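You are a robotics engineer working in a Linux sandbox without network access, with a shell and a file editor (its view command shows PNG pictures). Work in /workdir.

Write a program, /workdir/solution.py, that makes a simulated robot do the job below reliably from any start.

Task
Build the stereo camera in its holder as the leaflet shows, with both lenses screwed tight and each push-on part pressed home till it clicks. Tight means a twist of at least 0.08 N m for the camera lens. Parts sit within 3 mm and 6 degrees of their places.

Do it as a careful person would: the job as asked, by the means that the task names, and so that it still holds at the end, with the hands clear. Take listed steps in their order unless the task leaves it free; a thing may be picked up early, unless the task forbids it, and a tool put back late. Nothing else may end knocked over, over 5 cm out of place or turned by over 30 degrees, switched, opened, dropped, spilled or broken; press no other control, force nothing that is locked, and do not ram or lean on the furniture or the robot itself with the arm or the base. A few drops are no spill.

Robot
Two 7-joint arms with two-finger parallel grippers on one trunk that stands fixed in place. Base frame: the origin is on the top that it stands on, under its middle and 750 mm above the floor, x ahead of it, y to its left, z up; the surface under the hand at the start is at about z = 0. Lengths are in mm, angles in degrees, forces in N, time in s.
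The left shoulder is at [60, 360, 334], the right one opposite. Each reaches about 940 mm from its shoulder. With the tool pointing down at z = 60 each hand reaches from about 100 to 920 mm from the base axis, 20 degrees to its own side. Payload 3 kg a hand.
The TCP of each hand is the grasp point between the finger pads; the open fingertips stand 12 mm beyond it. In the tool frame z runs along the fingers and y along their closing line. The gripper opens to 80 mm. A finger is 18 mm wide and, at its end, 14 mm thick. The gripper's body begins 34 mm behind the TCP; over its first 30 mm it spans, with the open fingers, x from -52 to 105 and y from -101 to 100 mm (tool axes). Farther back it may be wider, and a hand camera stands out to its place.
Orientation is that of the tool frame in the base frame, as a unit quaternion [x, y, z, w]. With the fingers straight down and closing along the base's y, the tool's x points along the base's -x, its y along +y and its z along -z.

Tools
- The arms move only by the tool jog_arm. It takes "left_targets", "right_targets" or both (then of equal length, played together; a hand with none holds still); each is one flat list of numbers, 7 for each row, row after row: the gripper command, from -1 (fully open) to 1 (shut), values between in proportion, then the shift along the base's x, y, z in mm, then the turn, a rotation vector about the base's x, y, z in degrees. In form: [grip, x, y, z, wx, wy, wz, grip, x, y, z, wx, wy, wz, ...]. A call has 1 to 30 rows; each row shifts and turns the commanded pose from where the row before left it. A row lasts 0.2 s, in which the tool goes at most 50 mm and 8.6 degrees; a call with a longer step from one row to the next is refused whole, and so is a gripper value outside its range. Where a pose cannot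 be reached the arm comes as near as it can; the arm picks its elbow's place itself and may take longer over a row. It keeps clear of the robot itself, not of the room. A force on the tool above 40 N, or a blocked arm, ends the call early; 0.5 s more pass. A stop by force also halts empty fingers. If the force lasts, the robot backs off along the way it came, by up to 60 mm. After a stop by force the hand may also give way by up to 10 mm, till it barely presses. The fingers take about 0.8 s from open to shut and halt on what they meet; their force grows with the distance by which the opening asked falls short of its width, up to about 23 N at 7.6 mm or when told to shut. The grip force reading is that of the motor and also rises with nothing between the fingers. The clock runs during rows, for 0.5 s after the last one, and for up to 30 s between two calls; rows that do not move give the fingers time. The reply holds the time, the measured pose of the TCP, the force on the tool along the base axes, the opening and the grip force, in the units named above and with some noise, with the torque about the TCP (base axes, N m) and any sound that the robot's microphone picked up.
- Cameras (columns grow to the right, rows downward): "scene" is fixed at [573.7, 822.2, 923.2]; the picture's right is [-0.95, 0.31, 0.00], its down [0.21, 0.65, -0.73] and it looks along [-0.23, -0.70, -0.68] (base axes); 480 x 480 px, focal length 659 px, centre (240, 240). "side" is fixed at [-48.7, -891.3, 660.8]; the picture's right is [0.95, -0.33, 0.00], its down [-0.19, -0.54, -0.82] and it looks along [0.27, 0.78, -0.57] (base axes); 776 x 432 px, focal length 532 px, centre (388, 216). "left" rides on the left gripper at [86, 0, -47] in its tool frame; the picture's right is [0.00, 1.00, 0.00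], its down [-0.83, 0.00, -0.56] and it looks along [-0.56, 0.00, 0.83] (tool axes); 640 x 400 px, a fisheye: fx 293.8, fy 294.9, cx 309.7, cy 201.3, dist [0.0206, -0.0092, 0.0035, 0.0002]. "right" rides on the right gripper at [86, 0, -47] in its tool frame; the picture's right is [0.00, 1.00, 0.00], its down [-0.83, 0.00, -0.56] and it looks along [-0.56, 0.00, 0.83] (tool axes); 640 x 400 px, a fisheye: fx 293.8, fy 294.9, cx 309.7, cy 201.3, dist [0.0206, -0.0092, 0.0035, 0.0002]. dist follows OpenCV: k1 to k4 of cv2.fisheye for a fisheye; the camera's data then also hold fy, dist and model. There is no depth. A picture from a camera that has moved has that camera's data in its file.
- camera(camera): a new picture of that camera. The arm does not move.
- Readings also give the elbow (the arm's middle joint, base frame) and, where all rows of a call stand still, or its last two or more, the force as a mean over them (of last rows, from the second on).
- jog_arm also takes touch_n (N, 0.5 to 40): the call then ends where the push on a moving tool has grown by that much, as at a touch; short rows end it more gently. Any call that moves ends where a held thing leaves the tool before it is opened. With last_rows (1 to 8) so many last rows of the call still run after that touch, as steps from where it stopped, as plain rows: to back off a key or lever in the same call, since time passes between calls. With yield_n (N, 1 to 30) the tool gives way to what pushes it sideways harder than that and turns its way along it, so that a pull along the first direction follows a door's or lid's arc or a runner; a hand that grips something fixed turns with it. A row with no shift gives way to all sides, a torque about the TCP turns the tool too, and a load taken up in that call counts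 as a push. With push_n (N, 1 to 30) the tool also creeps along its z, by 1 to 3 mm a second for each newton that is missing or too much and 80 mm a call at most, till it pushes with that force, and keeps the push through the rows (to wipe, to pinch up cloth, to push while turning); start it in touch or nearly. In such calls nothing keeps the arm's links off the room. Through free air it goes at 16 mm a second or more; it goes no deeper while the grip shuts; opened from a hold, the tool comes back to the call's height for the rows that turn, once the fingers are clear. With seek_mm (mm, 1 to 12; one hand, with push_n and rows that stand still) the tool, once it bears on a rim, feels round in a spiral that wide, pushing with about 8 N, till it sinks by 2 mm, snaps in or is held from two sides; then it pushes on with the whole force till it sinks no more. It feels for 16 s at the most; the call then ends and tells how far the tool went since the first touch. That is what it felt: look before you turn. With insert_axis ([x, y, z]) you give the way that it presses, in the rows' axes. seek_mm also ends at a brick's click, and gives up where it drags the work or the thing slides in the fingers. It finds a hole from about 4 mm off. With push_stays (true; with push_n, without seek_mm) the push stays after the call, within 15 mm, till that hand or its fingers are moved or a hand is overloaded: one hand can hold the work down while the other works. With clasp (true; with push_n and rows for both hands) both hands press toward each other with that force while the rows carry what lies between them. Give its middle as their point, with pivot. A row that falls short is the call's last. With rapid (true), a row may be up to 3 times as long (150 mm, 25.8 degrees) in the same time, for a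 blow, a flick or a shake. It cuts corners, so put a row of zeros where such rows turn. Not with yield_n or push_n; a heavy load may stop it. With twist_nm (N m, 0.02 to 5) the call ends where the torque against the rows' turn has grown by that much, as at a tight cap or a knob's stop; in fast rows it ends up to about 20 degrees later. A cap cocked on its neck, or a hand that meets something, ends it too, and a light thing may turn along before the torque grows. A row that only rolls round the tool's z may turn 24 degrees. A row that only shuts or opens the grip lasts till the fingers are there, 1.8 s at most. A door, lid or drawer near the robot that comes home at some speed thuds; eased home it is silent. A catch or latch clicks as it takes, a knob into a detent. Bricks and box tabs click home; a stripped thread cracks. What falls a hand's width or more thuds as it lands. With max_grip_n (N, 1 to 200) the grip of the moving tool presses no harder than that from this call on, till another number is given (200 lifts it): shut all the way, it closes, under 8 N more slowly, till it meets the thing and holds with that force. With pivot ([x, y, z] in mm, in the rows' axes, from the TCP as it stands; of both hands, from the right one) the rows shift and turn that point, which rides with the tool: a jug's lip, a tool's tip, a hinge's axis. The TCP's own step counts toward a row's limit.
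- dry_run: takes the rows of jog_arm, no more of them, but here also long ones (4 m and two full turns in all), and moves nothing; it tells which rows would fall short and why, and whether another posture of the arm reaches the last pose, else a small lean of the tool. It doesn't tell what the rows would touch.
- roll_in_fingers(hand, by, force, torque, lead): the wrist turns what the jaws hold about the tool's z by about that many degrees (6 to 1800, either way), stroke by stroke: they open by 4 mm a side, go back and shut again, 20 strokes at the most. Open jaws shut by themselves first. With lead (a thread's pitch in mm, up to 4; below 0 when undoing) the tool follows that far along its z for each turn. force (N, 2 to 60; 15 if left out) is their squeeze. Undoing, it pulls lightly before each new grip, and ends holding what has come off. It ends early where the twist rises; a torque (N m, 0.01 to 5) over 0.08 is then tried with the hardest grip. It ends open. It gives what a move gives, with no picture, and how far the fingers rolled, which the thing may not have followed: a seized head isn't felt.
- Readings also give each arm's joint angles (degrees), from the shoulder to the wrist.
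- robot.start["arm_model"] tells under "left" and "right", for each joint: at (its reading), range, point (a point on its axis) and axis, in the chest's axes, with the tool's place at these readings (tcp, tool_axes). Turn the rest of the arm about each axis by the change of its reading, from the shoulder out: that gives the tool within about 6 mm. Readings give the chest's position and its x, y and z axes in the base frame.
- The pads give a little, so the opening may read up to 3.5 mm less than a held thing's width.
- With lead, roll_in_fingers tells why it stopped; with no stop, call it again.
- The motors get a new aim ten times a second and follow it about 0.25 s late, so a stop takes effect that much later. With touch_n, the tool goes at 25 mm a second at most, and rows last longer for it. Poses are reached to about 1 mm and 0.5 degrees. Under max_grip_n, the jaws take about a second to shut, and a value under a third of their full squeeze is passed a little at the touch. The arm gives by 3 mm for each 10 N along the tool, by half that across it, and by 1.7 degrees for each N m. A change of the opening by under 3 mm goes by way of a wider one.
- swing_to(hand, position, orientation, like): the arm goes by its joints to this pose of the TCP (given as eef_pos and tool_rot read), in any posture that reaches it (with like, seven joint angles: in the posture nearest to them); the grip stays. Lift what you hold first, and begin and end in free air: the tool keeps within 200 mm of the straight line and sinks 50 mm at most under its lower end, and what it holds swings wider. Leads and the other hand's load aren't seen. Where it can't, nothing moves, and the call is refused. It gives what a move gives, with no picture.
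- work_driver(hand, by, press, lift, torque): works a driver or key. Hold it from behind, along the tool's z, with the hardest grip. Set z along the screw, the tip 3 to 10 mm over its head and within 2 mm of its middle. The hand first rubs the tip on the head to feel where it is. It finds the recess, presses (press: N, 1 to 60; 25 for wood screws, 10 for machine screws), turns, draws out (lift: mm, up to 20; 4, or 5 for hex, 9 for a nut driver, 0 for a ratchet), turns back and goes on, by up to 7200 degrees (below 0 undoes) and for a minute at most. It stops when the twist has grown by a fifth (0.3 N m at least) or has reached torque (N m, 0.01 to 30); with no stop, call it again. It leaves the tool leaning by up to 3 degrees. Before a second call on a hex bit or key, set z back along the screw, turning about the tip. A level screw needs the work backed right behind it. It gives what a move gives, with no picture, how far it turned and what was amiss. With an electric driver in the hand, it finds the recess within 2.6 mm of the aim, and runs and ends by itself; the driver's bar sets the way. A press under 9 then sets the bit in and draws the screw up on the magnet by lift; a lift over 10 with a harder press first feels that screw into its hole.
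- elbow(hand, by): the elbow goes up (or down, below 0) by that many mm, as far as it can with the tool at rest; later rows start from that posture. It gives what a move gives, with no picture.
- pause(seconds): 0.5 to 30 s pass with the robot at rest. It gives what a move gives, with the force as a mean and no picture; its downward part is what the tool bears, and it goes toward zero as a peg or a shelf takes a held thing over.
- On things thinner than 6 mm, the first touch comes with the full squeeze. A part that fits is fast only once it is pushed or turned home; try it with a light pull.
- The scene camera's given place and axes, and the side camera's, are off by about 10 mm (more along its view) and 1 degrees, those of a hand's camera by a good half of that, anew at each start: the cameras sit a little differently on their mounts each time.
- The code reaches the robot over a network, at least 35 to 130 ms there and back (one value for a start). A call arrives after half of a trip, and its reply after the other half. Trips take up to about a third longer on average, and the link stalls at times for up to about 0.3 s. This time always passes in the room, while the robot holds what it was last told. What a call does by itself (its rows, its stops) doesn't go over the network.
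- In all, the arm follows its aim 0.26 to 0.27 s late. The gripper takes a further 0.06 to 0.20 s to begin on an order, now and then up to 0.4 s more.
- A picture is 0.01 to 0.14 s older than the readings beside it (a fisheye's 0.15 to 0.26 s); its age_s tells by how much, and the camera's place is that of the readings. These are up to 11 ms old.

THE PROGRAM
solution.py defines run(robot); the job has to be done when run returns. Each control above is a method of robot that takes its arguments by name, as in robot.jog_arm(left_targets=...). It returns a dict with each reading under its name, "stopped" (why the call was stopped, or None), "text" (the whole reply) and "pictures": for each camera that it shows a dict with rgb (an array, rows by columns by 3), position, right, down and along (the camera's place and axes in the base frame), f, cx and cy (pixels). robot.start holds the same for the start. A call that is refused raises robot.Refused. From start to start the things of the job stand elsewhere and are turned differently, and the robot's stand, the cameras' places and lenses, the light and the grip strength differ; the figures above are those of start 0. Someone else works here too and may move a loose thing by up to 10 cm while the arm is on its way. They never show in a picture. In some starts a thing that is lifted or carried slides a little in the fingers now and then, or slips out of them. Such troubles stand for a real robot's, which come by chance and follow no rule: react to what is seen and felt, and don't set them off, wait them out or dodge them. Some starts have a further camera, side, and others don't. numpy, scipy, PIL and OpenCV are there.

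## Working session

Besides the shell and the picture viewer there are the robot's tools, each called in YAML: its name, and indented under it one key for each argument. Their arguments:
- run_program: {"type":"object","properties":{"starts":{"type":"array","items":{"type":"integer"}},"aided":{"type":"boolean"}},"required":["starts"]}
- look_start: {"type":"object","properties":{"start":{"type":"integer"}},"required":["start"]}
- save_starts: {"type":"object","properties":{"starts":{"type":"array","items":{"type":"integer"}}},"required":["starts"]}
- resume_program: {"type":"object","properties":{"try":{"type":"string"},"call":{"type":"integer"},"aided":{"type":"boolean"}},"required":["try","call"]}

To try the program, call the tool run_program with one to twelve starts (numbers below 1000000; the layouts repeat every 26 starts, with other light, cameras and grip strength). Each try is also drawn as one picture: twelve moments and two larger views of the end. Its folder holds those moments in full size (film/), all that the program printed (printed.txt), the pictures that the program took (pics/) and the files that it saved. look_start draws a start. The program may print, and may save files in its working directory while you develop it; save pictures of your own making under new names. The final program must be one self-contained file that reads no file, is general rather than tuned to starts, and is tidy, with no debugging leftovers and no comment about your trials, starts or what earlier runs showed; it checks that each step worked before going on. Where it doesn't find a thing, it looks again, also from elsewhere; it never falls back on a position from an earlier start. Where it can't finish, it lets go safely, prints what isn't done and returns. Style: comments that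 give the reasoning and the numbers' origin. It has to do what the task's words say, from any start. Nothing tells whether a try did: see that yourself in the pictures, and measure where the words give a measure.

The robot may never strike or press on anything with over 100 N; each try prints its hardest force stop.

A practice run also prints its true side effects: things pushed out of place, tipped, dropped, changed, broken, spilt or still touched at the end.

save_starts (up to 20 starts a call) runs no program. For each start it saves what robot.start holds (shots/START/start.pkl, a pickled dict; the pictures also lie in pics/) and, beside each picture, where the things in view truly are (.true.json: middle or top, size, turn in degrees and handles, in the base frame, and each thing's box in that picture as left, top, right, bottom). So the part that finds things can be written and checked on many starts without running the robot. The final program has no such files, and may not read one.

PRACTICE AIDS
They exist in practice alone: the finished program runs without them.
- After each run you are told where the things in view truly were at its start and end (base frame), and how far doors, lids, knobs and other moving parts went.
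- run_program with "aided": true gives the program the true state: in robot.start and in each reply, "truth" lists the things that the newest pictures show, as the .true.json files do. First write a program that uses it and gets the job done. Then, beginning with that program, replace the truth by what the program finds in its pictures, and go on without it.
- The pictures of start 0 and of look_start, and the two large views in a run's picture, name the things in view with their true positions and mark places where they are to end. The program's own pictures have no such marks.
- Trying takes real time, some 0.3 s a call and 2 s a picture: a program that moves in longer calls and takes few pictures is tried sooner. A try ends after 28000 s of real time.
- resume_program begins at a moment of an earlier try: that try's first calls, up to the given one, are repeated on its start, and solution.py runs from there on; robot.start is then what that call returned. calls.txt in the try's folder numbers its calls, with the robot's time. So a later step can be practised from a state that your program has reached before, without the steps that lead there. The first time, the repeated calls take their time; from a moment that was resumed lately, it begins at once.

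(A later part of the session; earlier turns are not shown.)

View /workdir/v/m.png

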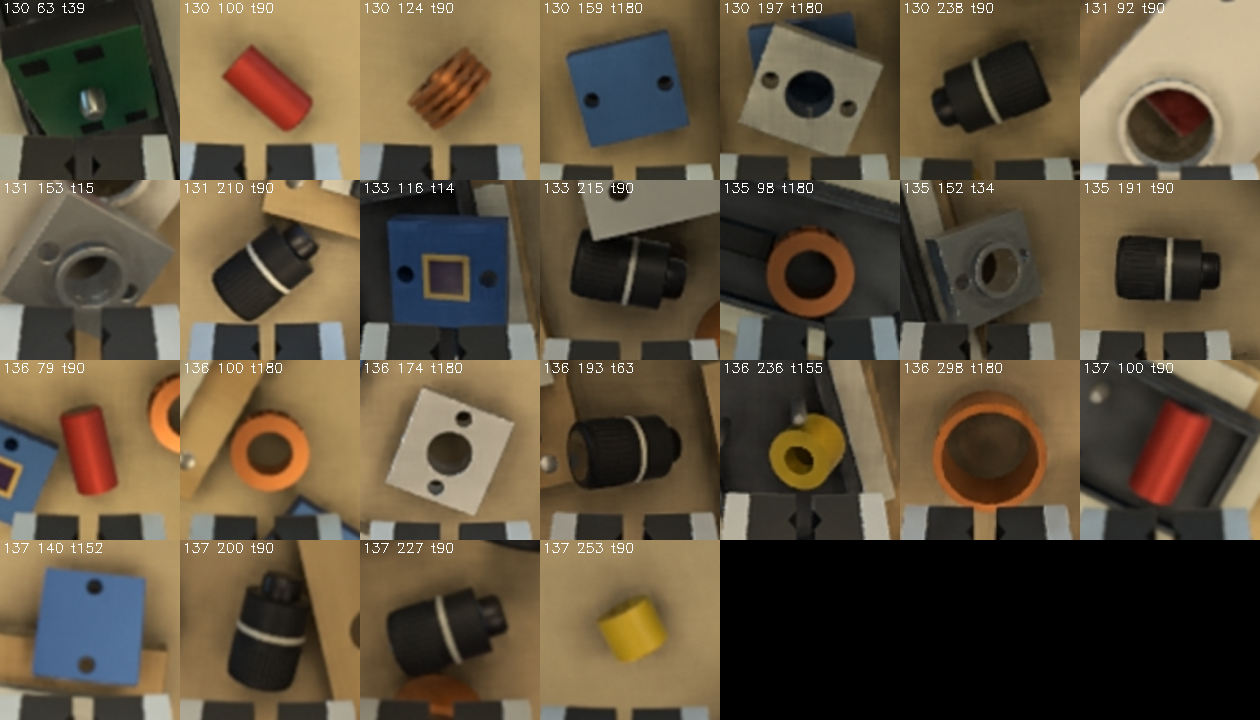

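```bash
cd /workdir && wc -l src/*.py && cat src/10_geometry.py src/20_shapes.py src/25_parts.py
```

```text
   72 src/10_geometry.py
  122 src/20_shapes.py
  105 src/25_parts.py
  181 src/30_vision.py
  162 src/35_finding.py
  149 src/40_hand.py
   95 src/50_bench.py
   54 src/60_routes.py
  189 src/70_survey.py
  213 src/75_plan.py
  215 src/80_job.py
 1557 total
import copy
import functools
import itertools
import math
import re
from dataclasses import dataclass

import cv2
import numpy as np
from scipy.ndimage import grey_opening, minimum_filter1d
from scipy.spatial.transform import Rotation


# ---------------------------------------------------------------------------------------------
# Poses (4 x 4 matrices; mm and degrees throughout)
# ---------------------------------------------------------------------------------------------

def pose(x=0.0, y=0.0, z=0.0, rx=0.0, ry=0.0, rz=0.0):
    """A shift, and a turn given as a rotation vector."""
    m = np.eye(4)
    m[:3, :3] = cv2.Rodrigues(np.radians(np.array([rx, ry, rz], float)))[0]
    m[:3, 3] = x, y, z
    return m


def inverse(m):
    out = np.eye(4)
    out[:3, :3] = m[:3, :3].T
    out[:3, 3] = -m[:3, :3].T @ m[:3, 3]
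    return out


def carry(m, points):
    return np.asarray(points, float) @ m[:3, :3].T + m[:3, 3]


def shifted(m, x=0.0, y=0.0, z=0.0):
    """The same pose, moved along the base axes."""
    out = m.copy()
    out[:3, 3] += x, y, z
    return out


def turn_between(a, b):
    """The rotation vector, about the base axes, that takes pose a to pose b."""
    return Rotation.from_matrix(b[:3, :3] @ a[:3, :3].T).as_rotvec(degrees=True)


def yaw_of(m):
    """The heading of a pose, read from its y axis, which a tool pointing down shares with the base."""
    return math.degrees(math.atan2(-m[0, 1], m[1, 1]))


def lean_of(m):
    return math.degrees(math.acos(min(1.0, abs(m[2, 2]))))


def wrap(angle, period=360.0):
    return (angle + period / 2) % period - period / 2


def apart(a, b):
    """The distance between two poses, seen from above."""
    return math.hypot(a[0, 3] - b[0, 3], a[1, 3] - b[1, 3])


def tool_down(x, y, z, yaw=0.0, tip=0.0):
    """Fingers down; at yaw 0 the camera trails toward the robot. A tip swings the fingers toward
    the camera's side, so that the hand leans the other way and the camera rises."""
    return pose(x, y, z, rz=yaw) @ pose(ry=180.0 + tip)


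# ---------------------------------------------------------------------------------------------
# Shapes: a few solids and the edges that a picture shows of them
# ---------------------------------------------------------------------------------------------

class Shape:
    """Built up by chained calls. The origin is the middle of the underside, z is up."""

    def __init__(self, spacing=2.0):
        self.spacing = spacing          # between two sample points on an edge
        self.boxes, self.drums, self.balls, self.outlined_drums = [], [], [], []
        self.points, self.tangents = np.zeros((0, 3)), np.zeros((0, 3))

    def _add(self, points, tangents):
        self.points = np.vstack([self.points, points])
        self.tangents = np.vstack([self.tangents, tangents])
        return self

    def line(self, a, b):
        a, b = np.array(a, float), np.array(b, float)
        length = np.linalg.norm(b - a)
        count = max(1, int(length / self.spacing - 0.37))
        along = (np.arange(count) + 1.0) / (count + 1.0)
        return self._add(a + along[:, None] * (b - a), np.tile((b - a) / length, (count, 1)))

    def frame(self, length, width, z, x=0.0, y=0.0):
        corners = [(x + i * length / 2, y + j * width / 2, z) for i, j in ((1, 1), (-1, 1), (-1, -1), (1, -1))]
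        for k in range(4):
            self.line(corners[k - 1], corners[k])
        return self

    def ring(self, diameter, z, x=0.0, y=0.0):
        count = max(8, 4 * int(diameter * math.pi / self.spacing / 4 + 0.5))
        angle = (np.arange(count) + 0.5) * 2 * math.pi / count
        c, s, zero = np.cos(angle), np.sin(angle), np.zeros(count)
        return self._add(np.c_[x + c * diameter / 2, y + s * diameter / 2, zero + z], np.c_[-s, c, zero])

    def box(self, length, width, low, high, x=0.0, y=0.0, edges="top sides foot"):
        self.boxes.append([(x - length / 2, y - width / 2, low), (x + length / 2, y + width / 2, high)])
        if "top" in edges:
            self.frame(length, width, high, x, y)
        if "foot" in edges:
            self.frame(length, width, low, x, y)
        if "sides" in edges:
            for cx in (x - length / 2, x + length / 2):
                for cy in (y - width / 2, y + width / 2):
                    self.line((cx, cy, low), (cx, cy, high))
        return self

    def drum(self, diameter, low, high, x=0.0, y=0.0, edges="top sides foot"):
        self.drums.append((x, y, diameter / 2, low, high))
        if "top" in edges:
            self.ring(diameter, high, x, y)
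        if "foot" in edges:
            self.ring(diameter, low, x, y)
        if "sides" in edges:
            self.outlined_drums.append(self.drums[-1])
        return self

    def ball(self, diameter, z):
        self.balls.append((z, diameter / 2))
        return self

    def crosswise(self):
        """The same solids, without the edges that run along x."""
        shape, across = copy.copy(self), abs(self.tangents[:, 0]) < 0.9
        shape.points, shape.tangents = self.points[across], self.tangents[across]
        return shape

    def hulls(self):
        """For each solid, points that span it."""
        angle = np.linspace(0, 2 * math.pi, 16, endpoint=False)
        for low, high in self.boxes:
            yield np.array(list(itertools.product(*zip(low, high))), float)
        for x, y, radius, low, high in self.drums + [(0, 0, r, z - r, z + r) for z, r in self.balls]:
            yield np.array([(x + radius * math.cos(a), y + radius * math.sin(a), z) for a in angle for z in (low, high)])

    def edges(self, eye):
        """Sample points and their tangents, with the outlines that round solids have from the eye."""
        points, tangents = [self.points], [self.tangents]
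        for x, y, radius, low, high in self.outlined_drums:
            distance = math.hypot(eye[0] - x, eye[1] - y)
            if distance > 1.5 * radius:
                count = max(1, int((high - low) / self.spacing - 0.37))
                z = low + (high - low) * (np.arange(count) + 1.0) / (count + 1.0)
                for side in (1, -1):
                    angle = math.atan2(eye[1] - y, eye[0] - x) + side * math.acos(radius / distance)
                    points.append(np.c_[0 * z + x + radius * math.cos(angle), 0 * z + y + radius * math.sin(angle), z])
                    tangents.append(np.tile([0.0, 0.0, 1.0], (count, 1)))
        for z, radius in self.balls:
            sight = eye - (0.0, 0.0, z)
            distance = np.linalg.norm(sight)
            u, v = np.linalg.svd(sight[None])[2][1:]
            angle = np.linspace(0, 2 * math.pi, 32, endpoint=False)[:, None]
            sine = radius / distance
            points.append((0.0, 0.0, z) + sight * sine ** 2
                          + radius * math.sqrt(1 - sine ** 2) * (u * np.cos(angle) + v * np.sin(angle)))
            tangents.append(v * np.cos(angle) - u * np.sin(angle))
        return np.vstack(points), np.vstack(tangents)

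    def hides(self, points, eye, grow=-0.25):
        """Which points have a solid between them and the eye. Solids are shrunk a little by default,
        so that none hides its own edges."""
        way = eye - points
        way[np.abs(way) < 1e-9] = 1e-9
        hidden = np.zeros(len(points), bool)
        for low, high in self.boxes:
            a, b = (np.subtract(low, grow) - points) / way, (np.add(high, grow) - points) / way
            hidden |= np.maximum(np.minimum(a, b).max(1), 0) < np.minimum(np.maximum(a, b).min(1), 1)
        flat = (way[:, :2] ** 2).sum(1)
        for x, y, radius, low, high in self.drums:
            a, b = (low - grow - points[:, 2]) / way[:, 2], (high + grow - points[:, 2]) / way[:, 2]
            first, last = np.maximum(np.minimum(a, b), 0), np.minimum(np.maximum(a, b), 1)
            off = points[:, :2] - (x, y)
            nearest = np.clip(-(off * way[:, :2]).sum(1) / flat, first, last)
            hidden |= (first < last) & (np.linalg.norm(off + nearest[:, None] * way[:, :2], axis=1) < radius + grow)
        for z, radius in self.balls:
            off = points - (0.0, 0.0, z)
            nearest = np.clip(-(off * way).sum(1) / (way ** 2).sum(1), 0, 1)
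            hidden |= np.linalg.norm(off + nearest[:, None] * way, axis=1) < radius + grow
        return hidden


# ---------------------------------------------------------------------------------------------
# The kit. Sizes were measured in close pictures; x runs along the camera's long side.
# ---------------------------------------------------------------------------------------------

def holder_shape():
    """The screwed-down board, its four fences and the camera's back; the origin is on the table."""
    shape = Shape(3.0).box(324, 92, 0, 12, edges="").box(270, 58, 12, 19.5, edges="top")
    shape.frame(258.4, 46.1, 26.8).frame(258.4, 46.1, 19.6)
    shape.box(34.4, 10.1, 20, 26.3, edges="top").frame(35.8, 11.7, 19.6)
    for i in (1, -1):
        shape.box(250.8, 11.7, 12, 16.6, y=35.5 * i, edges="top").box(11.6, 58.7, 12, 16.6, x=141.6 * i, edges="top")
        shape.box(264, 3, 20, 26.8, y=24.55 * i, edges="").box(3, 52, 20, 26.8, x=130.7 * i, edges="")
        for j in (1, -1):
            shape.drum(5, 20, 45, 75 * i, 14.5 * j, edges="sides").ring(7.2, 12.5, 157.3 * i, 29.5 * j)
    return shape


def processor_shape():
    shape = Shape().box(53.7, 39.7, 0, 11.4).drum(7.9, 11.4, 18.5, edges="sides foot").ring(5, 19.5)
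    for i in (1, -1):
        shape.frame(6.1, 8.1, 11.4, 21 * i, 12 * i).frame(6.1, 8.1, 11.4, 21 * i, -4 * i)
    return shape


def sensor_shape():
    shape = Shape().box(37.8, 39.9, 0, 10.7).frame(16.3, 16.3, 10.7).frame(11.6, 11.6, 10.7)
    return shape.ring(5.9, 10.7, y=14.5).ring(5.9, 10.7, y=-14.5)


def mount_shape():
    shape = Shape().box(38, 40, 0, 11.4).drum(21.5, 11.4, 16.6, edges="top foot").ring(17.1, 16.6)
    return shape.ring(5.9, 11.4, y=14.5).ring(5.9, 11.4, y=-14.5)


def lens_shape():
    return Shape(1.5).drum(16, 0, 8, edges="sides foot").drum(25.7, 8.3, 41.3).ring(25.7, 19.6).ring(25.7, 22)


def cover_shape():
    shape = Shape(3.0).box(270, 58, 0, 35.8).ring(20.4, 35.8)
    for i in (1, -1):
        shape.drum(34, 35.8, 39.6, 75 * i, edges="top foot").ring(29.1, 39.6, 75 * i)
        shape.drum(10, 35.8, 41.7, 32 * i, edges="sides foot").ring(6.5, 43.2, 32 * i)
        shape.ring(6.4, 35.8, 121 * i, 17).ring(6.4, 35.8, 121 * i, -17)
    return shape


def marker_shape():
    return Shape(1.5).drum(5.6, 0, 10, edges="sides").drum(13.7, 10, 22, edges="sides foot").ball(15.8, 28.7)


# Colours as tints (see Shot) less the table's: that way the light and the camera's cast drop out.
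WHITE, GREY, BLACK = (0.25, -0.11, 0.22), (-0.72, -0.12, 0.29), (-1.2, -0.12, 0.22)
GREEN, BLUE, RED = (-0.66, -0.69, -0.1), (-0.25, -0.45, 0.65), (-0.6, 0.48, 0.0)
ORANGE, YELLOW, HOLLOW = (-0.3, 0.29, -0.23), (-0.2, 0.04, -0.33), (-1.1, 0.0, 0.0)


@dataclass(frozen=True, eq=False)
class Kind:
    name: str
    shape: Shape
    size: tuple                 # length, width, height
    face: float                 # the height at which `patches` lie
    patches: tuple              # (colour, outer, inner): a number is a circle's diameter, a pair a rectangle
    grip: float = 0.0           # the TCP's usual height over the underside while it is held
    shallow: float = 0.0        # the fingertips reach down at least to this height
    stands_at: float = 0.0      # the underside's height as supplied: lenses and markers stand in a rack

    @property
    def round(self):
        return self.size[0] == self.size[1]


HOLDER = Kind("holder", holder_shape(), (324, 92, 46), 20, ((GREY, (266, 54), 0),))
PROCESSOR = Kind("processor module", processor_shape(), (54, 40, 20), 11, ((GREEN, (52, 38), 10),), 14.5, 6.5)
PROJECTOR = Kind("pattern projector", Shape(1.5).drum(17.6, 0, 32.8).ring(11.6, 34.1), (18, 18, 34), 30,
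                 ((RED, 18, 10),), 24, 20)
SINK = Kind("heat sink", Shape().drum(31.9, 0, 13.8).ring(19, 13.8), (32, 32, 14), 14,
            ((ORANGE, 31, 20), (HOLLOW, 14, 0)), 14.5, 8)
SENSOR = Kind("image sensor", sensor_shape(), (38, 40, 11), 11, ((BLUE, (36, 38), (18, 18)),), 14.5, 5.5)
MOUNT = Kind("lens mount", mount_shape(), (38, 40, 17), 12, ((WHITE, (36, 38), 22), (HOLLOW, 13, 0)), 14.5, 6.5)
LENS = Kind("camera lens", lens_shape(), (26, 26, 42), 36, ((BLACK, 26, 14),), 32, 28, 8)
COVER = Kind("camera cover", cover_shape(), (270, 58, 43), 36, ((WHITE, (266, 54), 24), (HOLLOW, 14, 0)), 36, 29)
LAMP = Kind("work lamp", Shape(1.5).drum(21.8, 0, 17.1, edges="sides foot").ring(16, 18.1), (22, 22, 18), 18,
            ((WHITE, 13, 0), (YELLOW, 24, 18)), 14.5, 9.5)
HOOD = Kind("lens hood", Shape().drum(41.7, 0, 29.8).ring(35.4, 29.8), (42, 42, 30), 30, ((ORANGE, 42, 35),), 22, 19)
MARKER = Kind("tracking marker", marker_shape(), (16, 16, 37), 30, ((WHITE, 14, 0),), 29, 21, 6)


@dataclass(frozen=True)
class Step:
    """One step of the leaflet. Heights are those of the part's underside, over the table."""
    kind: Kind
    seats: tuple                # x and y in the holder's frame
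    z: float                    # once it is home
    entry: float                # how far above that it first meets its pins, peg or hole
    clicks: bool = False


MIDDLE, EYES = ((0, 0),), ((75, 0), (-75, 0))
STEPS = (Step(PROCESSOR, MIDDLE, 20, 7, True), Step(PROJECTOR, MIDDLE, 31.5, 9, True), Step(SINK, MIDDLE, 31.7, 34),
         Step(SENSOR, EYES, 20, 27), Step(MOUNT, EYES, 31, 16), Step(LENS, EYES, 43, 5), Step(COVER, MIDDLE, 20, 62, True),
         Step(LAMP, ((32, 0), (-32, 0)), 56, 7, True), Step(HOOD, EYES, 56, 26, True),
         Step(MARKER, ((121, 17), (121, -17), (-121, 17), (-121, -17)), 46, 10))
STEP_OF = {step.kind: step for step in STEPS}
```

```bash
cd /workdir && cat src/30_vision.py src/35_finding.py
```

```text
# ---------------------------------------------------------------------------------------------
# Pictures, and fitting shapes to them
# ---------------------------------------------------------------------------------------------

# The hand camera in the tool frame, as the robot's description gives it (34.25 degrees of slant).
CAMERA_IN_TOOL = pose(86.0, 0.0, -47.0, ry=-34.25) @ pose(rz=90.0)
FISHEYE_FIELD = 60.0        # degrees off the axis; the picture's corners are black from about 62 on
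WIDE_FIT = (8.0, 6.0, 4.0, 3.0, 2.0, 1.5)       # how far edges are sought in each round of a fit, in pixels
EDGE_CONTRAST = 2.5         # grey levels per pixel that count as an edge, above the grain


def finger_shape(opening):
    """What the fingers hide, in the tool frame: the pads and the links that slant away above them."""
    shape = Shape()
    for side in (1, -1):
        shape.box(18, 15, -13, 12, y=side * (opening / 2 + 7.5), edges="")
        shape.box(22, 40, -45, -7, y=side * (opening / 2 + 23), edges="")
    return shape


class Shot:
    """One picture of a hand camera, with the tool's pose and the camera's seat on the tool."""

    def __init__(self, picture, tool, mount, opening):
        self.tool, self.mount, self.fingers = tool, mount, finger_shape(opening)
        self.focal = np.float32([picture["f"], picture["fy"]])
        self.centre = np.float32([picture["cx"], picture["cy"]])
        self.dist = np.float32(picture["dist"])
        smooth = cv2.GaussianBlur(picture["rgb"].astype(np.float32), (0, 0), 0.7)
        # Tones serve for edges: brightness and two colour differences, scaled to a common exposure.
        gain = np.float32(170.0 / max(60.0, np.percentile(smooth[::4, ::4].mean(2), 80)))
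        self.tones = gain * smooth @ np.float32([[0.33, 0.7, -0.4], [0.34, -0.7, -0.4], [0.33, 0.0, 0.8]])
        # Tints serve for colours: the logarithms of brightness, red over green and blue over green.
        self.tints = np.log(smooth + 6) @ np.float32([[1 / 3, 1, 0], [1 / 3, -1, -1], [1 / 3, 0, 1]])
        rows, columns = smooth.shape[:2]
        coarse = np.dstack(np.meshgrid(np.arange(2.0, columns, 4), np.arange(2.0, rows, 4)))
        far = carry(inverse(tool), self.camera[:3, 3] + 500 * self.rays(coarse)).reshape(-1, 3)
        free = self.shows(coarse) & ~self.fingers.hides(far, mount[:3, 3], 5).reshape(coarse.shape[:2])
        self.free = cv2.resize(free.astype(np.float32), (columns, rows))
        self.table = None           # the table's tint; the hand that took the picture fills it in

    @property
    def camera(self):
        return self.tool @ self.mount

    def _spread(self, angle):
        k, square = self.dist, angle * angle
        return 1 + square * (k[0] + square * (k[1] + square * (k[2] + square * k[3])))

    def pixels(self, points):
        """Where points, given in the camera's frame, fall in the picture."""
        radius = np.hypot(points[..., 0], points[..., 1]) + 1e-9
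        angle = np.arctan2(radius, points[..., 2])
        return points[..., :2] * (angle * self._spread(angle) / radius)[..., None] * self.focal + self.centre

    def project(self, points):
        return self.pixels(carry(inverse(self.camera), points))

    def rays(self, pixels):
        """The directions, in the base frame, that pixels look along."""
        flat = (np.asarray(pixels, float) - self.centre) / self.focal
        reach = np.linalg.norm(flat, axis=-1) + 1e-9
        angle = reach
        for _ in range(4):
            angle = reach / self._spread(angle)
        rays = np.concatenate([flat * (np.sin(angle) / reach)[..., None], np.cos(angle)[..., None]], -1)
        return rays @ self.camera[:3, :3].T

    def tints_at(self, points):
        """The tints at an array of points (two leading axes), and a weight that is 0 where the picture
        doesn't show them and falls to a half at 20 degrees off the vertical."""
        sight = (points - self.camera[:3, 3]).astype(np.float32)
        pixels = self.pixels(sight @ self.camera[:3, :3].astype(np.float32))
        steep = (sight[..., 2] ** 2 / np.einsum("ijk,ijk->ij", sight, sight)) ** 6
        return sample(self.tints, pixels), steep * (sample(self.free, pixels) > 0.9)

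    def shows(self, pixels, margin=4):
        rows, columns = self.tones.shape[:2]
        x, y = pixels[..., 0], pixels[..., 1]
        round_part = np.linalg.norm((pixels - self.centre) / self.focal, axis=-1) < math.radians(FISHEYE_FIELD)
        return round_part & (x > margin) & (x < columns - 1 - margin) & (y > margin) & (y < rows - 1 - margin)


def sample(image, pixels):
    """The image at an array of pixel places (two leading axes), interpolated."""
    return cv2.remap(image, np.ascontiguousarray(pixels, np.float32), None, cv2.INTER_LINEAR,
                     borderMode=cv2.BORDER_REPLICATE)


class Sighting:
    """A shape as one picture should show it. Screens are (shape, pose) pairs that may stand before it."""

    def __init__(self, shot, shape, screens=()):
        self.shot, self.shape, self.screens = shot, shape, screens

    def unhidden(self, points, seen):
        """Which of the shape's points the camera sees, with the shape at pose `seen` in its frame."""
        shot = self.shot
        in_camera = carry(seen, points)
        free = shot.shows(shot.pixels(in_camera)) & ~self.shape.hides(points, inverse(seen)[:3, 3])
        free &= ~shot.fingers.hides(carry(shot.mount, in_camera), shot.mount[:3, 3], 0.5)
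        for shape, place in self.screens:
            to_screen = inverse(place) @ shot.camera
            free &= ~shape.hides(carry(to_screen, in_camera), to_screen[:3, 3], 0.3)
        return free

    def outline(self, seen):
        """The visible edge points, their pixels and their normals in the picture."""
        points, tangents = self.shape.edges(inverse(seen)[:3, 3])
        free = self.unhidden(points, seen)
        points, tangents = points[free], tangents[free]
        pixels = self.shot.pixels(carry(seen, points))
        along = self.shot.pixels(carry(seen, points + 0.1 * tangents)) - pixels
        along /= np.linalg.norm(along, axis=1, keepdims=True) + 1e-9
        return points, pixels, np.c_[-along[:, 1], along[:, 0]]

    def match(self, seen, reach):
        """For each edge point, the picture's edge within `reach` pixels across it, and a weight."""
        points, pixels, normals = self.outline(seen)
        if not len(points):
            return points, pixels, normals, np.zeros(0)
        steps = np.arange(-reach - 1.0, reach + 1.01, 0.5)
        across = pixels[:, None] + steps[None, :, None] * normals[:, None]
        along = np.c_[normals[:, 1], -normals[:, 0]][:, None]
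        profile = sum(sample(self.shot.tones, across + k * along) for k in (-1.0, 0.0, 1.0)) / 3
        slope = np.linalg.norm(profile[:, 2:] - profile[:, :-2], axis=2)
        before, here, after, steps = slope[:, :-2], slope[:, 1:-1], slope[:, 2:], steps[2:-2]
        peak = (here >= before) & (here > after) & (here > EDGE_CONTRAST)
        # Near edges are preferred to strong ones, or a bold neighbour would draw the fit away.
        best = np.argmax(peak * np.sqrt(here) * np.exp(-(steps / reach) ** 2), axis=1)
        pick = np.arange(len(points)), best
        bend = np.minimum(before[pick] - 2 * here[pick] + after[pick], -1e-6)
        offset = steps[best] + 0.25 * np.clip((before[pick] - after[pick]) / bend, -1, 1)
        return points, pixels + offset[:, None] * normals, normals, peak[pick] * np.minimum(here[pick] / 10.0, 1.0)

    def search(self, seen, trials, apart_by):
        """How well the outline lies on the picture's edges after each trial move (in the shape's frame).
        The picture is blurred to suit trials that are that many mm apart."""
        blur = max(1.0, 0.6 * apart_by * self.shot.focal[0] / np.linalg.norm(seen[:3, 3]))
        points, pixels, normals = self.outline(seen)
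        if len(points) < 8:
            return np.zeros(len(trials))
        stride = 1 + len(points) // 160
        points, normals = points[::stride], normals[::stride].astype(np.float32)
        moves = seen @ trials
        pixels = self.shot.pixels(points @ moves[:, :3, :3].transpose(0, 2, 1) + moves[:, None, :3, 3])
        tones = cv2.GaussianBlur(self.shot.tones, (0, 0), blur)
        step = np.linalg.norm(sample(tones, pixels + blur * normals) - sample(tones, pixels - blur * normals), axis=2)
        return (step / (step + 20.0) * self.shot.shows(pixels)).mean(1)


def fit(sightings, seen_at, spread, reaches=(4.0, 3.0, 2.0, 1.5)):
    """Finds the unknowns that lay all outlines on the pictures' edges.

    seen_at(unknowns) gives each sighting's pose in its camera's frame. The unknowns start at 0 and are
    expected within `spread`. Returns them, the share of the visible edge points that found an edge,
    and their standard errors.
    """
    unknowns, prior = np.zeros(len(spread)), np.diag(1.0 / np.square(spread))
    for reach in reaches:
        matches = [s.match(seen, reach) for s, seen in zip(sightings, seen_at(unknowns))]
        strength = np.concatenate([m[3] for m in matches])
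        if len(strength) < 8:
            return unknowns, 0.0, np.array(spread, float)

        def misses(values):
            return np.concatenate([((s.shot.pixels(carry(seen, points)) - found) * normals).sum(1) for
                                   s, seen, (points, found, normals, _) in zip(sightings, seen_at(values), matches)])

        miss = misses(unknowns)
        slopes = np.array([(misses(unknowns + step) - miss) / 0.01 for step in 0.01 * np.eye(len(spread))]).T
        change = np.zeros(len(spread))
        for _ in range(6):
            weight = strength / (1 + ((miss + slopes @ change) / (0.3 * reach)) ** 2)
            normal = slopes.T @ (slopes * weight[:, None]) + prior
            change = -np.linalg.solve(normal, slopes.T @ (weight * miss) + prior @ unknowns)
        unknowns = unknowns + change
    share = np.mean((strength > 0) & (np.abs(miss + slopes @ change) < 1.0))
    return unknowns, float(share), np.sqrt(np.diag(np.linalg.inv(normal)))


# ---------------------------------------------------------------------------------------------
# Finding things: by colour in a plan of the table, then exactly by their edges
# ---------------------------------------------------------------------------------------------

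CELL = 2.0                  # mm; plans cover what the arms can reach on this side of the leaflets
PLAN_X, PLAN_Y = np.meshgrid(np.arange(-60, 700, CELL, np.float32), np.arange(-760, 760, CELL, np.float32), indexing="ij")


def cells(points):
    """The plan's row and column under each point."""
    return tuple(((points[..., k] - plan[0, 0]) / CELL + 0.5).astype(int).clip(0, plan.shape[k] - 1)
                 for k, plan in enumerate((PLAN_X, PLAN_Y)))


def around(place, radius):
    return np.hypot(PLAN_X - place[0, 3], PLAN_Y - place[1, 3]) < radius


def table_tint(shot, hue=None):
    """The table's tint in a picture. From high up it is what most of the bench shows; in a close
    picture it is told from the parts by its hue, which the same camera has seen from high up."""
    if hue is None:
        bench = np.mgrid[120:400:6, -450:450:6, 0:1].reshape(3, -1).T
        tints, weight = shot.tints_at(bench[None])
        return np.median(tints[weight > 0], axis=0)
    tints = shot.tints[::4, ::4].reshape(-1, 3)
    off = np.linalg.norm(tints[:, 1:] - hue, axis=1)
    return np.median(tints[off <= max(0.08, np.percentile(off, 5))], axis=0)


def plan_view(shots, z, window=np.s_[:, :]):
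    """The tints, less the table's, as they lie in the plane at that height; steep views count most."""
    points = np.dstack([PLAN_X[window], PLAN_Y[window], 0 * PLAN_X[window] + z])
    total, weights = np.float32(0), np.float32(1e-9)
    for shot in shots:
        tints, weight = shot.tints_at(points)
        total, weights = total + weight[..., None] * (tints - shot.table), weights + weight[..., None]
    return total / weights


def likeness(tints, colour):
    """From 0 for the table to 1 for that colour. Shade changes brightness most, so it counts least."""
    scale = np.float32([0.3, 1.0, 1.0])
    tints, colour = tints * scale, np.float32(colour) * scale
    along = tints @ colour / (colour @ colour)
    aside = np.linalg.norm(tints - np.clip(along, 0, 1.5)[..., None] * colour, axis=-1)
    return np.clip(along, 0, 1) * np.exp(-(aside / (0.1 + 0.25 * np.linalg.norm(colour))) ** 2)


def mean_between(image, outer, inner, yaw):
    """At each cell, the image's mean between two circles (diameters) or rectangles (pairs) about it."""
    reach = math.ceil(np.linalg.norm(outer) / 2 / CELL)
    grid = np.mgrid[-reach:reach + 1, -reach:reach + 1].transpose(1, 2, 0) * CELL @ pose(rz=yaw)[:2, :2]

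    def within(size):
        inside = size / 2 - np.linalg.norm(grid, axis=2) if np.isscalar(size) else (np.divide(size, 2) - abs(grid)).min(2)
        return np.clip(inside / CELL + 0.5, 0, 1) * np.any(size)

    area = within(outer) - within(inner)
    return cv2.filter2D(image, -1, (area / area.sum()).astype(np.float32), borderType=cv2.BORDER_CONSTANT)


def colour_spots(shots, kind, z, allowed, most, yaws=None):
    """The places, best first, where the kind's patches show and their main colour ends around them."""
    left, top, width, height = cv2.boundingRect(allowed.astype(np.uint8))
    pad = int(kind.size[0] / 2 / CELL) + 8
    window = np.s_[max(0, top - pad):top + height + pad, max(0, left - pad):left + width + pad]
    tints, x, y = plan_view(shots, z + kind.face, window), PLAN_X[window], PLAN_Y[window]
    maps = [likeness(tints, colour) for colour, _, _ in kind.patches]
    edge = kind.patches[0][1]
    best, heading = np.zeros(x.shape), np.zeros(x.shape)
    for yaw in yaws or ([0] if kind.round else range(-180, 0, 5 if kind.size[0] > 100 else 15)):
        means = [mean_between(m, outer, inner, yaw) for m, (_, outer, inner) in zip(maps, kind.patches)]
        means[0] -= mean_between(maps[0], np.add(edge, 18), np.add(edge, 8), yaw)
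        score = np.prod(np.clip(means, 0, 1), axis=0) ** (1 / len(means)) * allowed[window]
        heading[score > best] = yaw
        best = np.maximum(best, score)
    spots = []
    while len(spots) < most and best.max() > 0.2:
        at = np.unravel_index(best.argmax(), best.shape)
        spots.append((best[at], pose(x[at], y[at], z, rz=heading[at])))
        best[np.hypot(x - x[at], y - y[at]) < 0.6 * kind.size[0] + 6] = 0
    return spots


def settle(shots, kind, guess, reach, screens=()):
    """Slides a thing that rests at about `guess`, by up to `reach` mm, till its edges fit.
    Returns its pose and the share of its edges that were found."""
    sightings = [Sighting(shot, kind.shape, screens) for shot in shots]

    def moved(start, x, y, yaw):
        return shifted(start, x, y) @ pose(0, 0, 0, *(yaw * start[2, :3]))

    turn = 0 if kind.round else 1.5 if kind.size[0] > 100 else 6
    shifts = np.linspace(-reach, reach, 13)
    trials = np.array([shifted(turned, x, y) for turned in (moved(guess, 0, 0, yaw) for yaw in {-turn, 0, turn})
                       for x in shifts for y in shifts])
    start = trials[sum(s.search(inverse(s.shot.camera) @ guess, inverse(guess) @ trials, reach / 6) for s in sightings).argmax()]
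    found, share, _ = fit(sightings, lambda u: [inverse(shot.camera) @ moved(start, *u) for shot in shots], [3, 3, 3])
    return moved(start, *found), share


def slide_lengthwise(shots, kind, place, reach):
    """The long edges of a long thing fit anywhere along it, so those across it have to tell where it is.
    Returns the best place within `reach`, and how well these edges fit there."""
    sightings = [Sighting(shot, kind.shape.crosswise()) for shot in shots]

    def agreement(x):
        strength = np.concatenate([s.match(inverse(s.shot.camera) @ place @ pose(x), 1.5)[3] for s in sightings])
        return strength.sum() / (len(strength) + 20)

    best = max(np.arange(-reach, reach + 1.0), key=agreement)
    return place @ pose(best), agreement(best)


def finds(shots, kind, allowed, most, views=3):
    """What looks like this kind, standing as supplied: (quality, pose), best first."""
    found = []
    for colour, guess in colour_spots(shots, kind, kind.stands_at, allowed, most):
        best = sorted(shots, key=lambda s: -s.tints_at(carry(guess, kind.shape.points)[None])[1].mean())[:views]
        # A nearly square part may show its colours a quarter turn off; its holes decide.
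        turns = (0, 90) if 0 < abs(kind.size[0] - kind.size[1]) < 5 else (0,)
        place, share = max((settle(best, kind, guess @ pose(rz=turn), 8) for turn in turns), key=lambda f: f[1])
        if kind.size[0] > 100:
            place, share = settle(best, kind, slide_lengthwise(best, kind, place, 90)[0], 3)
        found.append((math.sqrt(colour) * share, place))
    return sorted(found, key=lambda f: -f[0])


def calibrate_on_holder(shots, holder):
    """Corrects, in place, the seat of the camera that took these shots: with the right one, the holder
    stands on the table and at one place in all of them. Returns that place, or None if there is none."""
    mount, sightings = shots[0].mount, []
    mount[:] = CAMERA_IN_TOOL
    # Unknown are the holder's place and the camera's shift. To begin with, z is 0 and the shift some 10 mm.
    equations, sides = [np.diag([0, 0, 2.0, 0.1, 0.1, 0.1])], [np.zeros(6)]
    shift = np.zeros(3)
    for shot in shots:
        sighting, to_camera, eye = Sighting(shot, HOLDER.shape), inverse(shot.camera), shot.camera[:3, 3]
        for _, spot in colour_spots([shot], HOLDER, 0.0, around(holder, 45), 1, [yaw_of(holder)]):
            sight = (spot[:3, 3] - eye) / (spot[2, 3] - eye[2])
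            guess, _ = max((settle([shot], HOLDER, pose(*(spot[:3, 3] + z * sight), rz=yaw_of(holder)), 8)
                            for z in range(-21, 22, 7)), key=lambda found: found[1])
            for reach in (60, 8):
                found, share, _ = fit([sighting], lambda u: [to_camera @ guess @ pose(*u)], [5, 5, 8, 1, 1, 2], WIDE_FIT)
                guess, agreement = slide_lengthwise([shot], HOLDER, guess @ pose(*found), reach)
            if share > 0.6 and agreement > 0.4:
                sightings.append(sighting)
                equations.append(np.c_[np.eye(3), -shot.camera[:3, :3]])
                sides.append(guess[:3, 3] - shot.camera[:3, :3] @ shift)
                place = np.linalg.lstsq(np.vstack(equations), np.concatenate(sides), rcond=None)[0]
                holder, shift = pose(*place[:3], rz=yaw_of(guess)), place[3:]
                mount[:] = CAMERA_IN_TOOL @ pose(*shift)
    if len(sightings) < 4:
        return None
    # That is good to a millimetre or two. Now all edges of all shots together, with the camera's turn as well.
    found, share, _ = fit(sightings, lambda u: [inverse(s.shot.tool @ mount @ pose(*u[:6])) @ holder @ pose(*u[6:9], rz=u[9])
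                                                for s in sightings], [3, 3, 3, 1, 1, 1, 3, 3, 3, 1], WIDE_FIT)
    if share < 0.6 or abs(holder[2, 3] + found[8]) > 2.5:
        return None
    mount[:] = mount @ pose(*found[:6])
    return holder @ pose(*found[6:9], rz=found[9])
```

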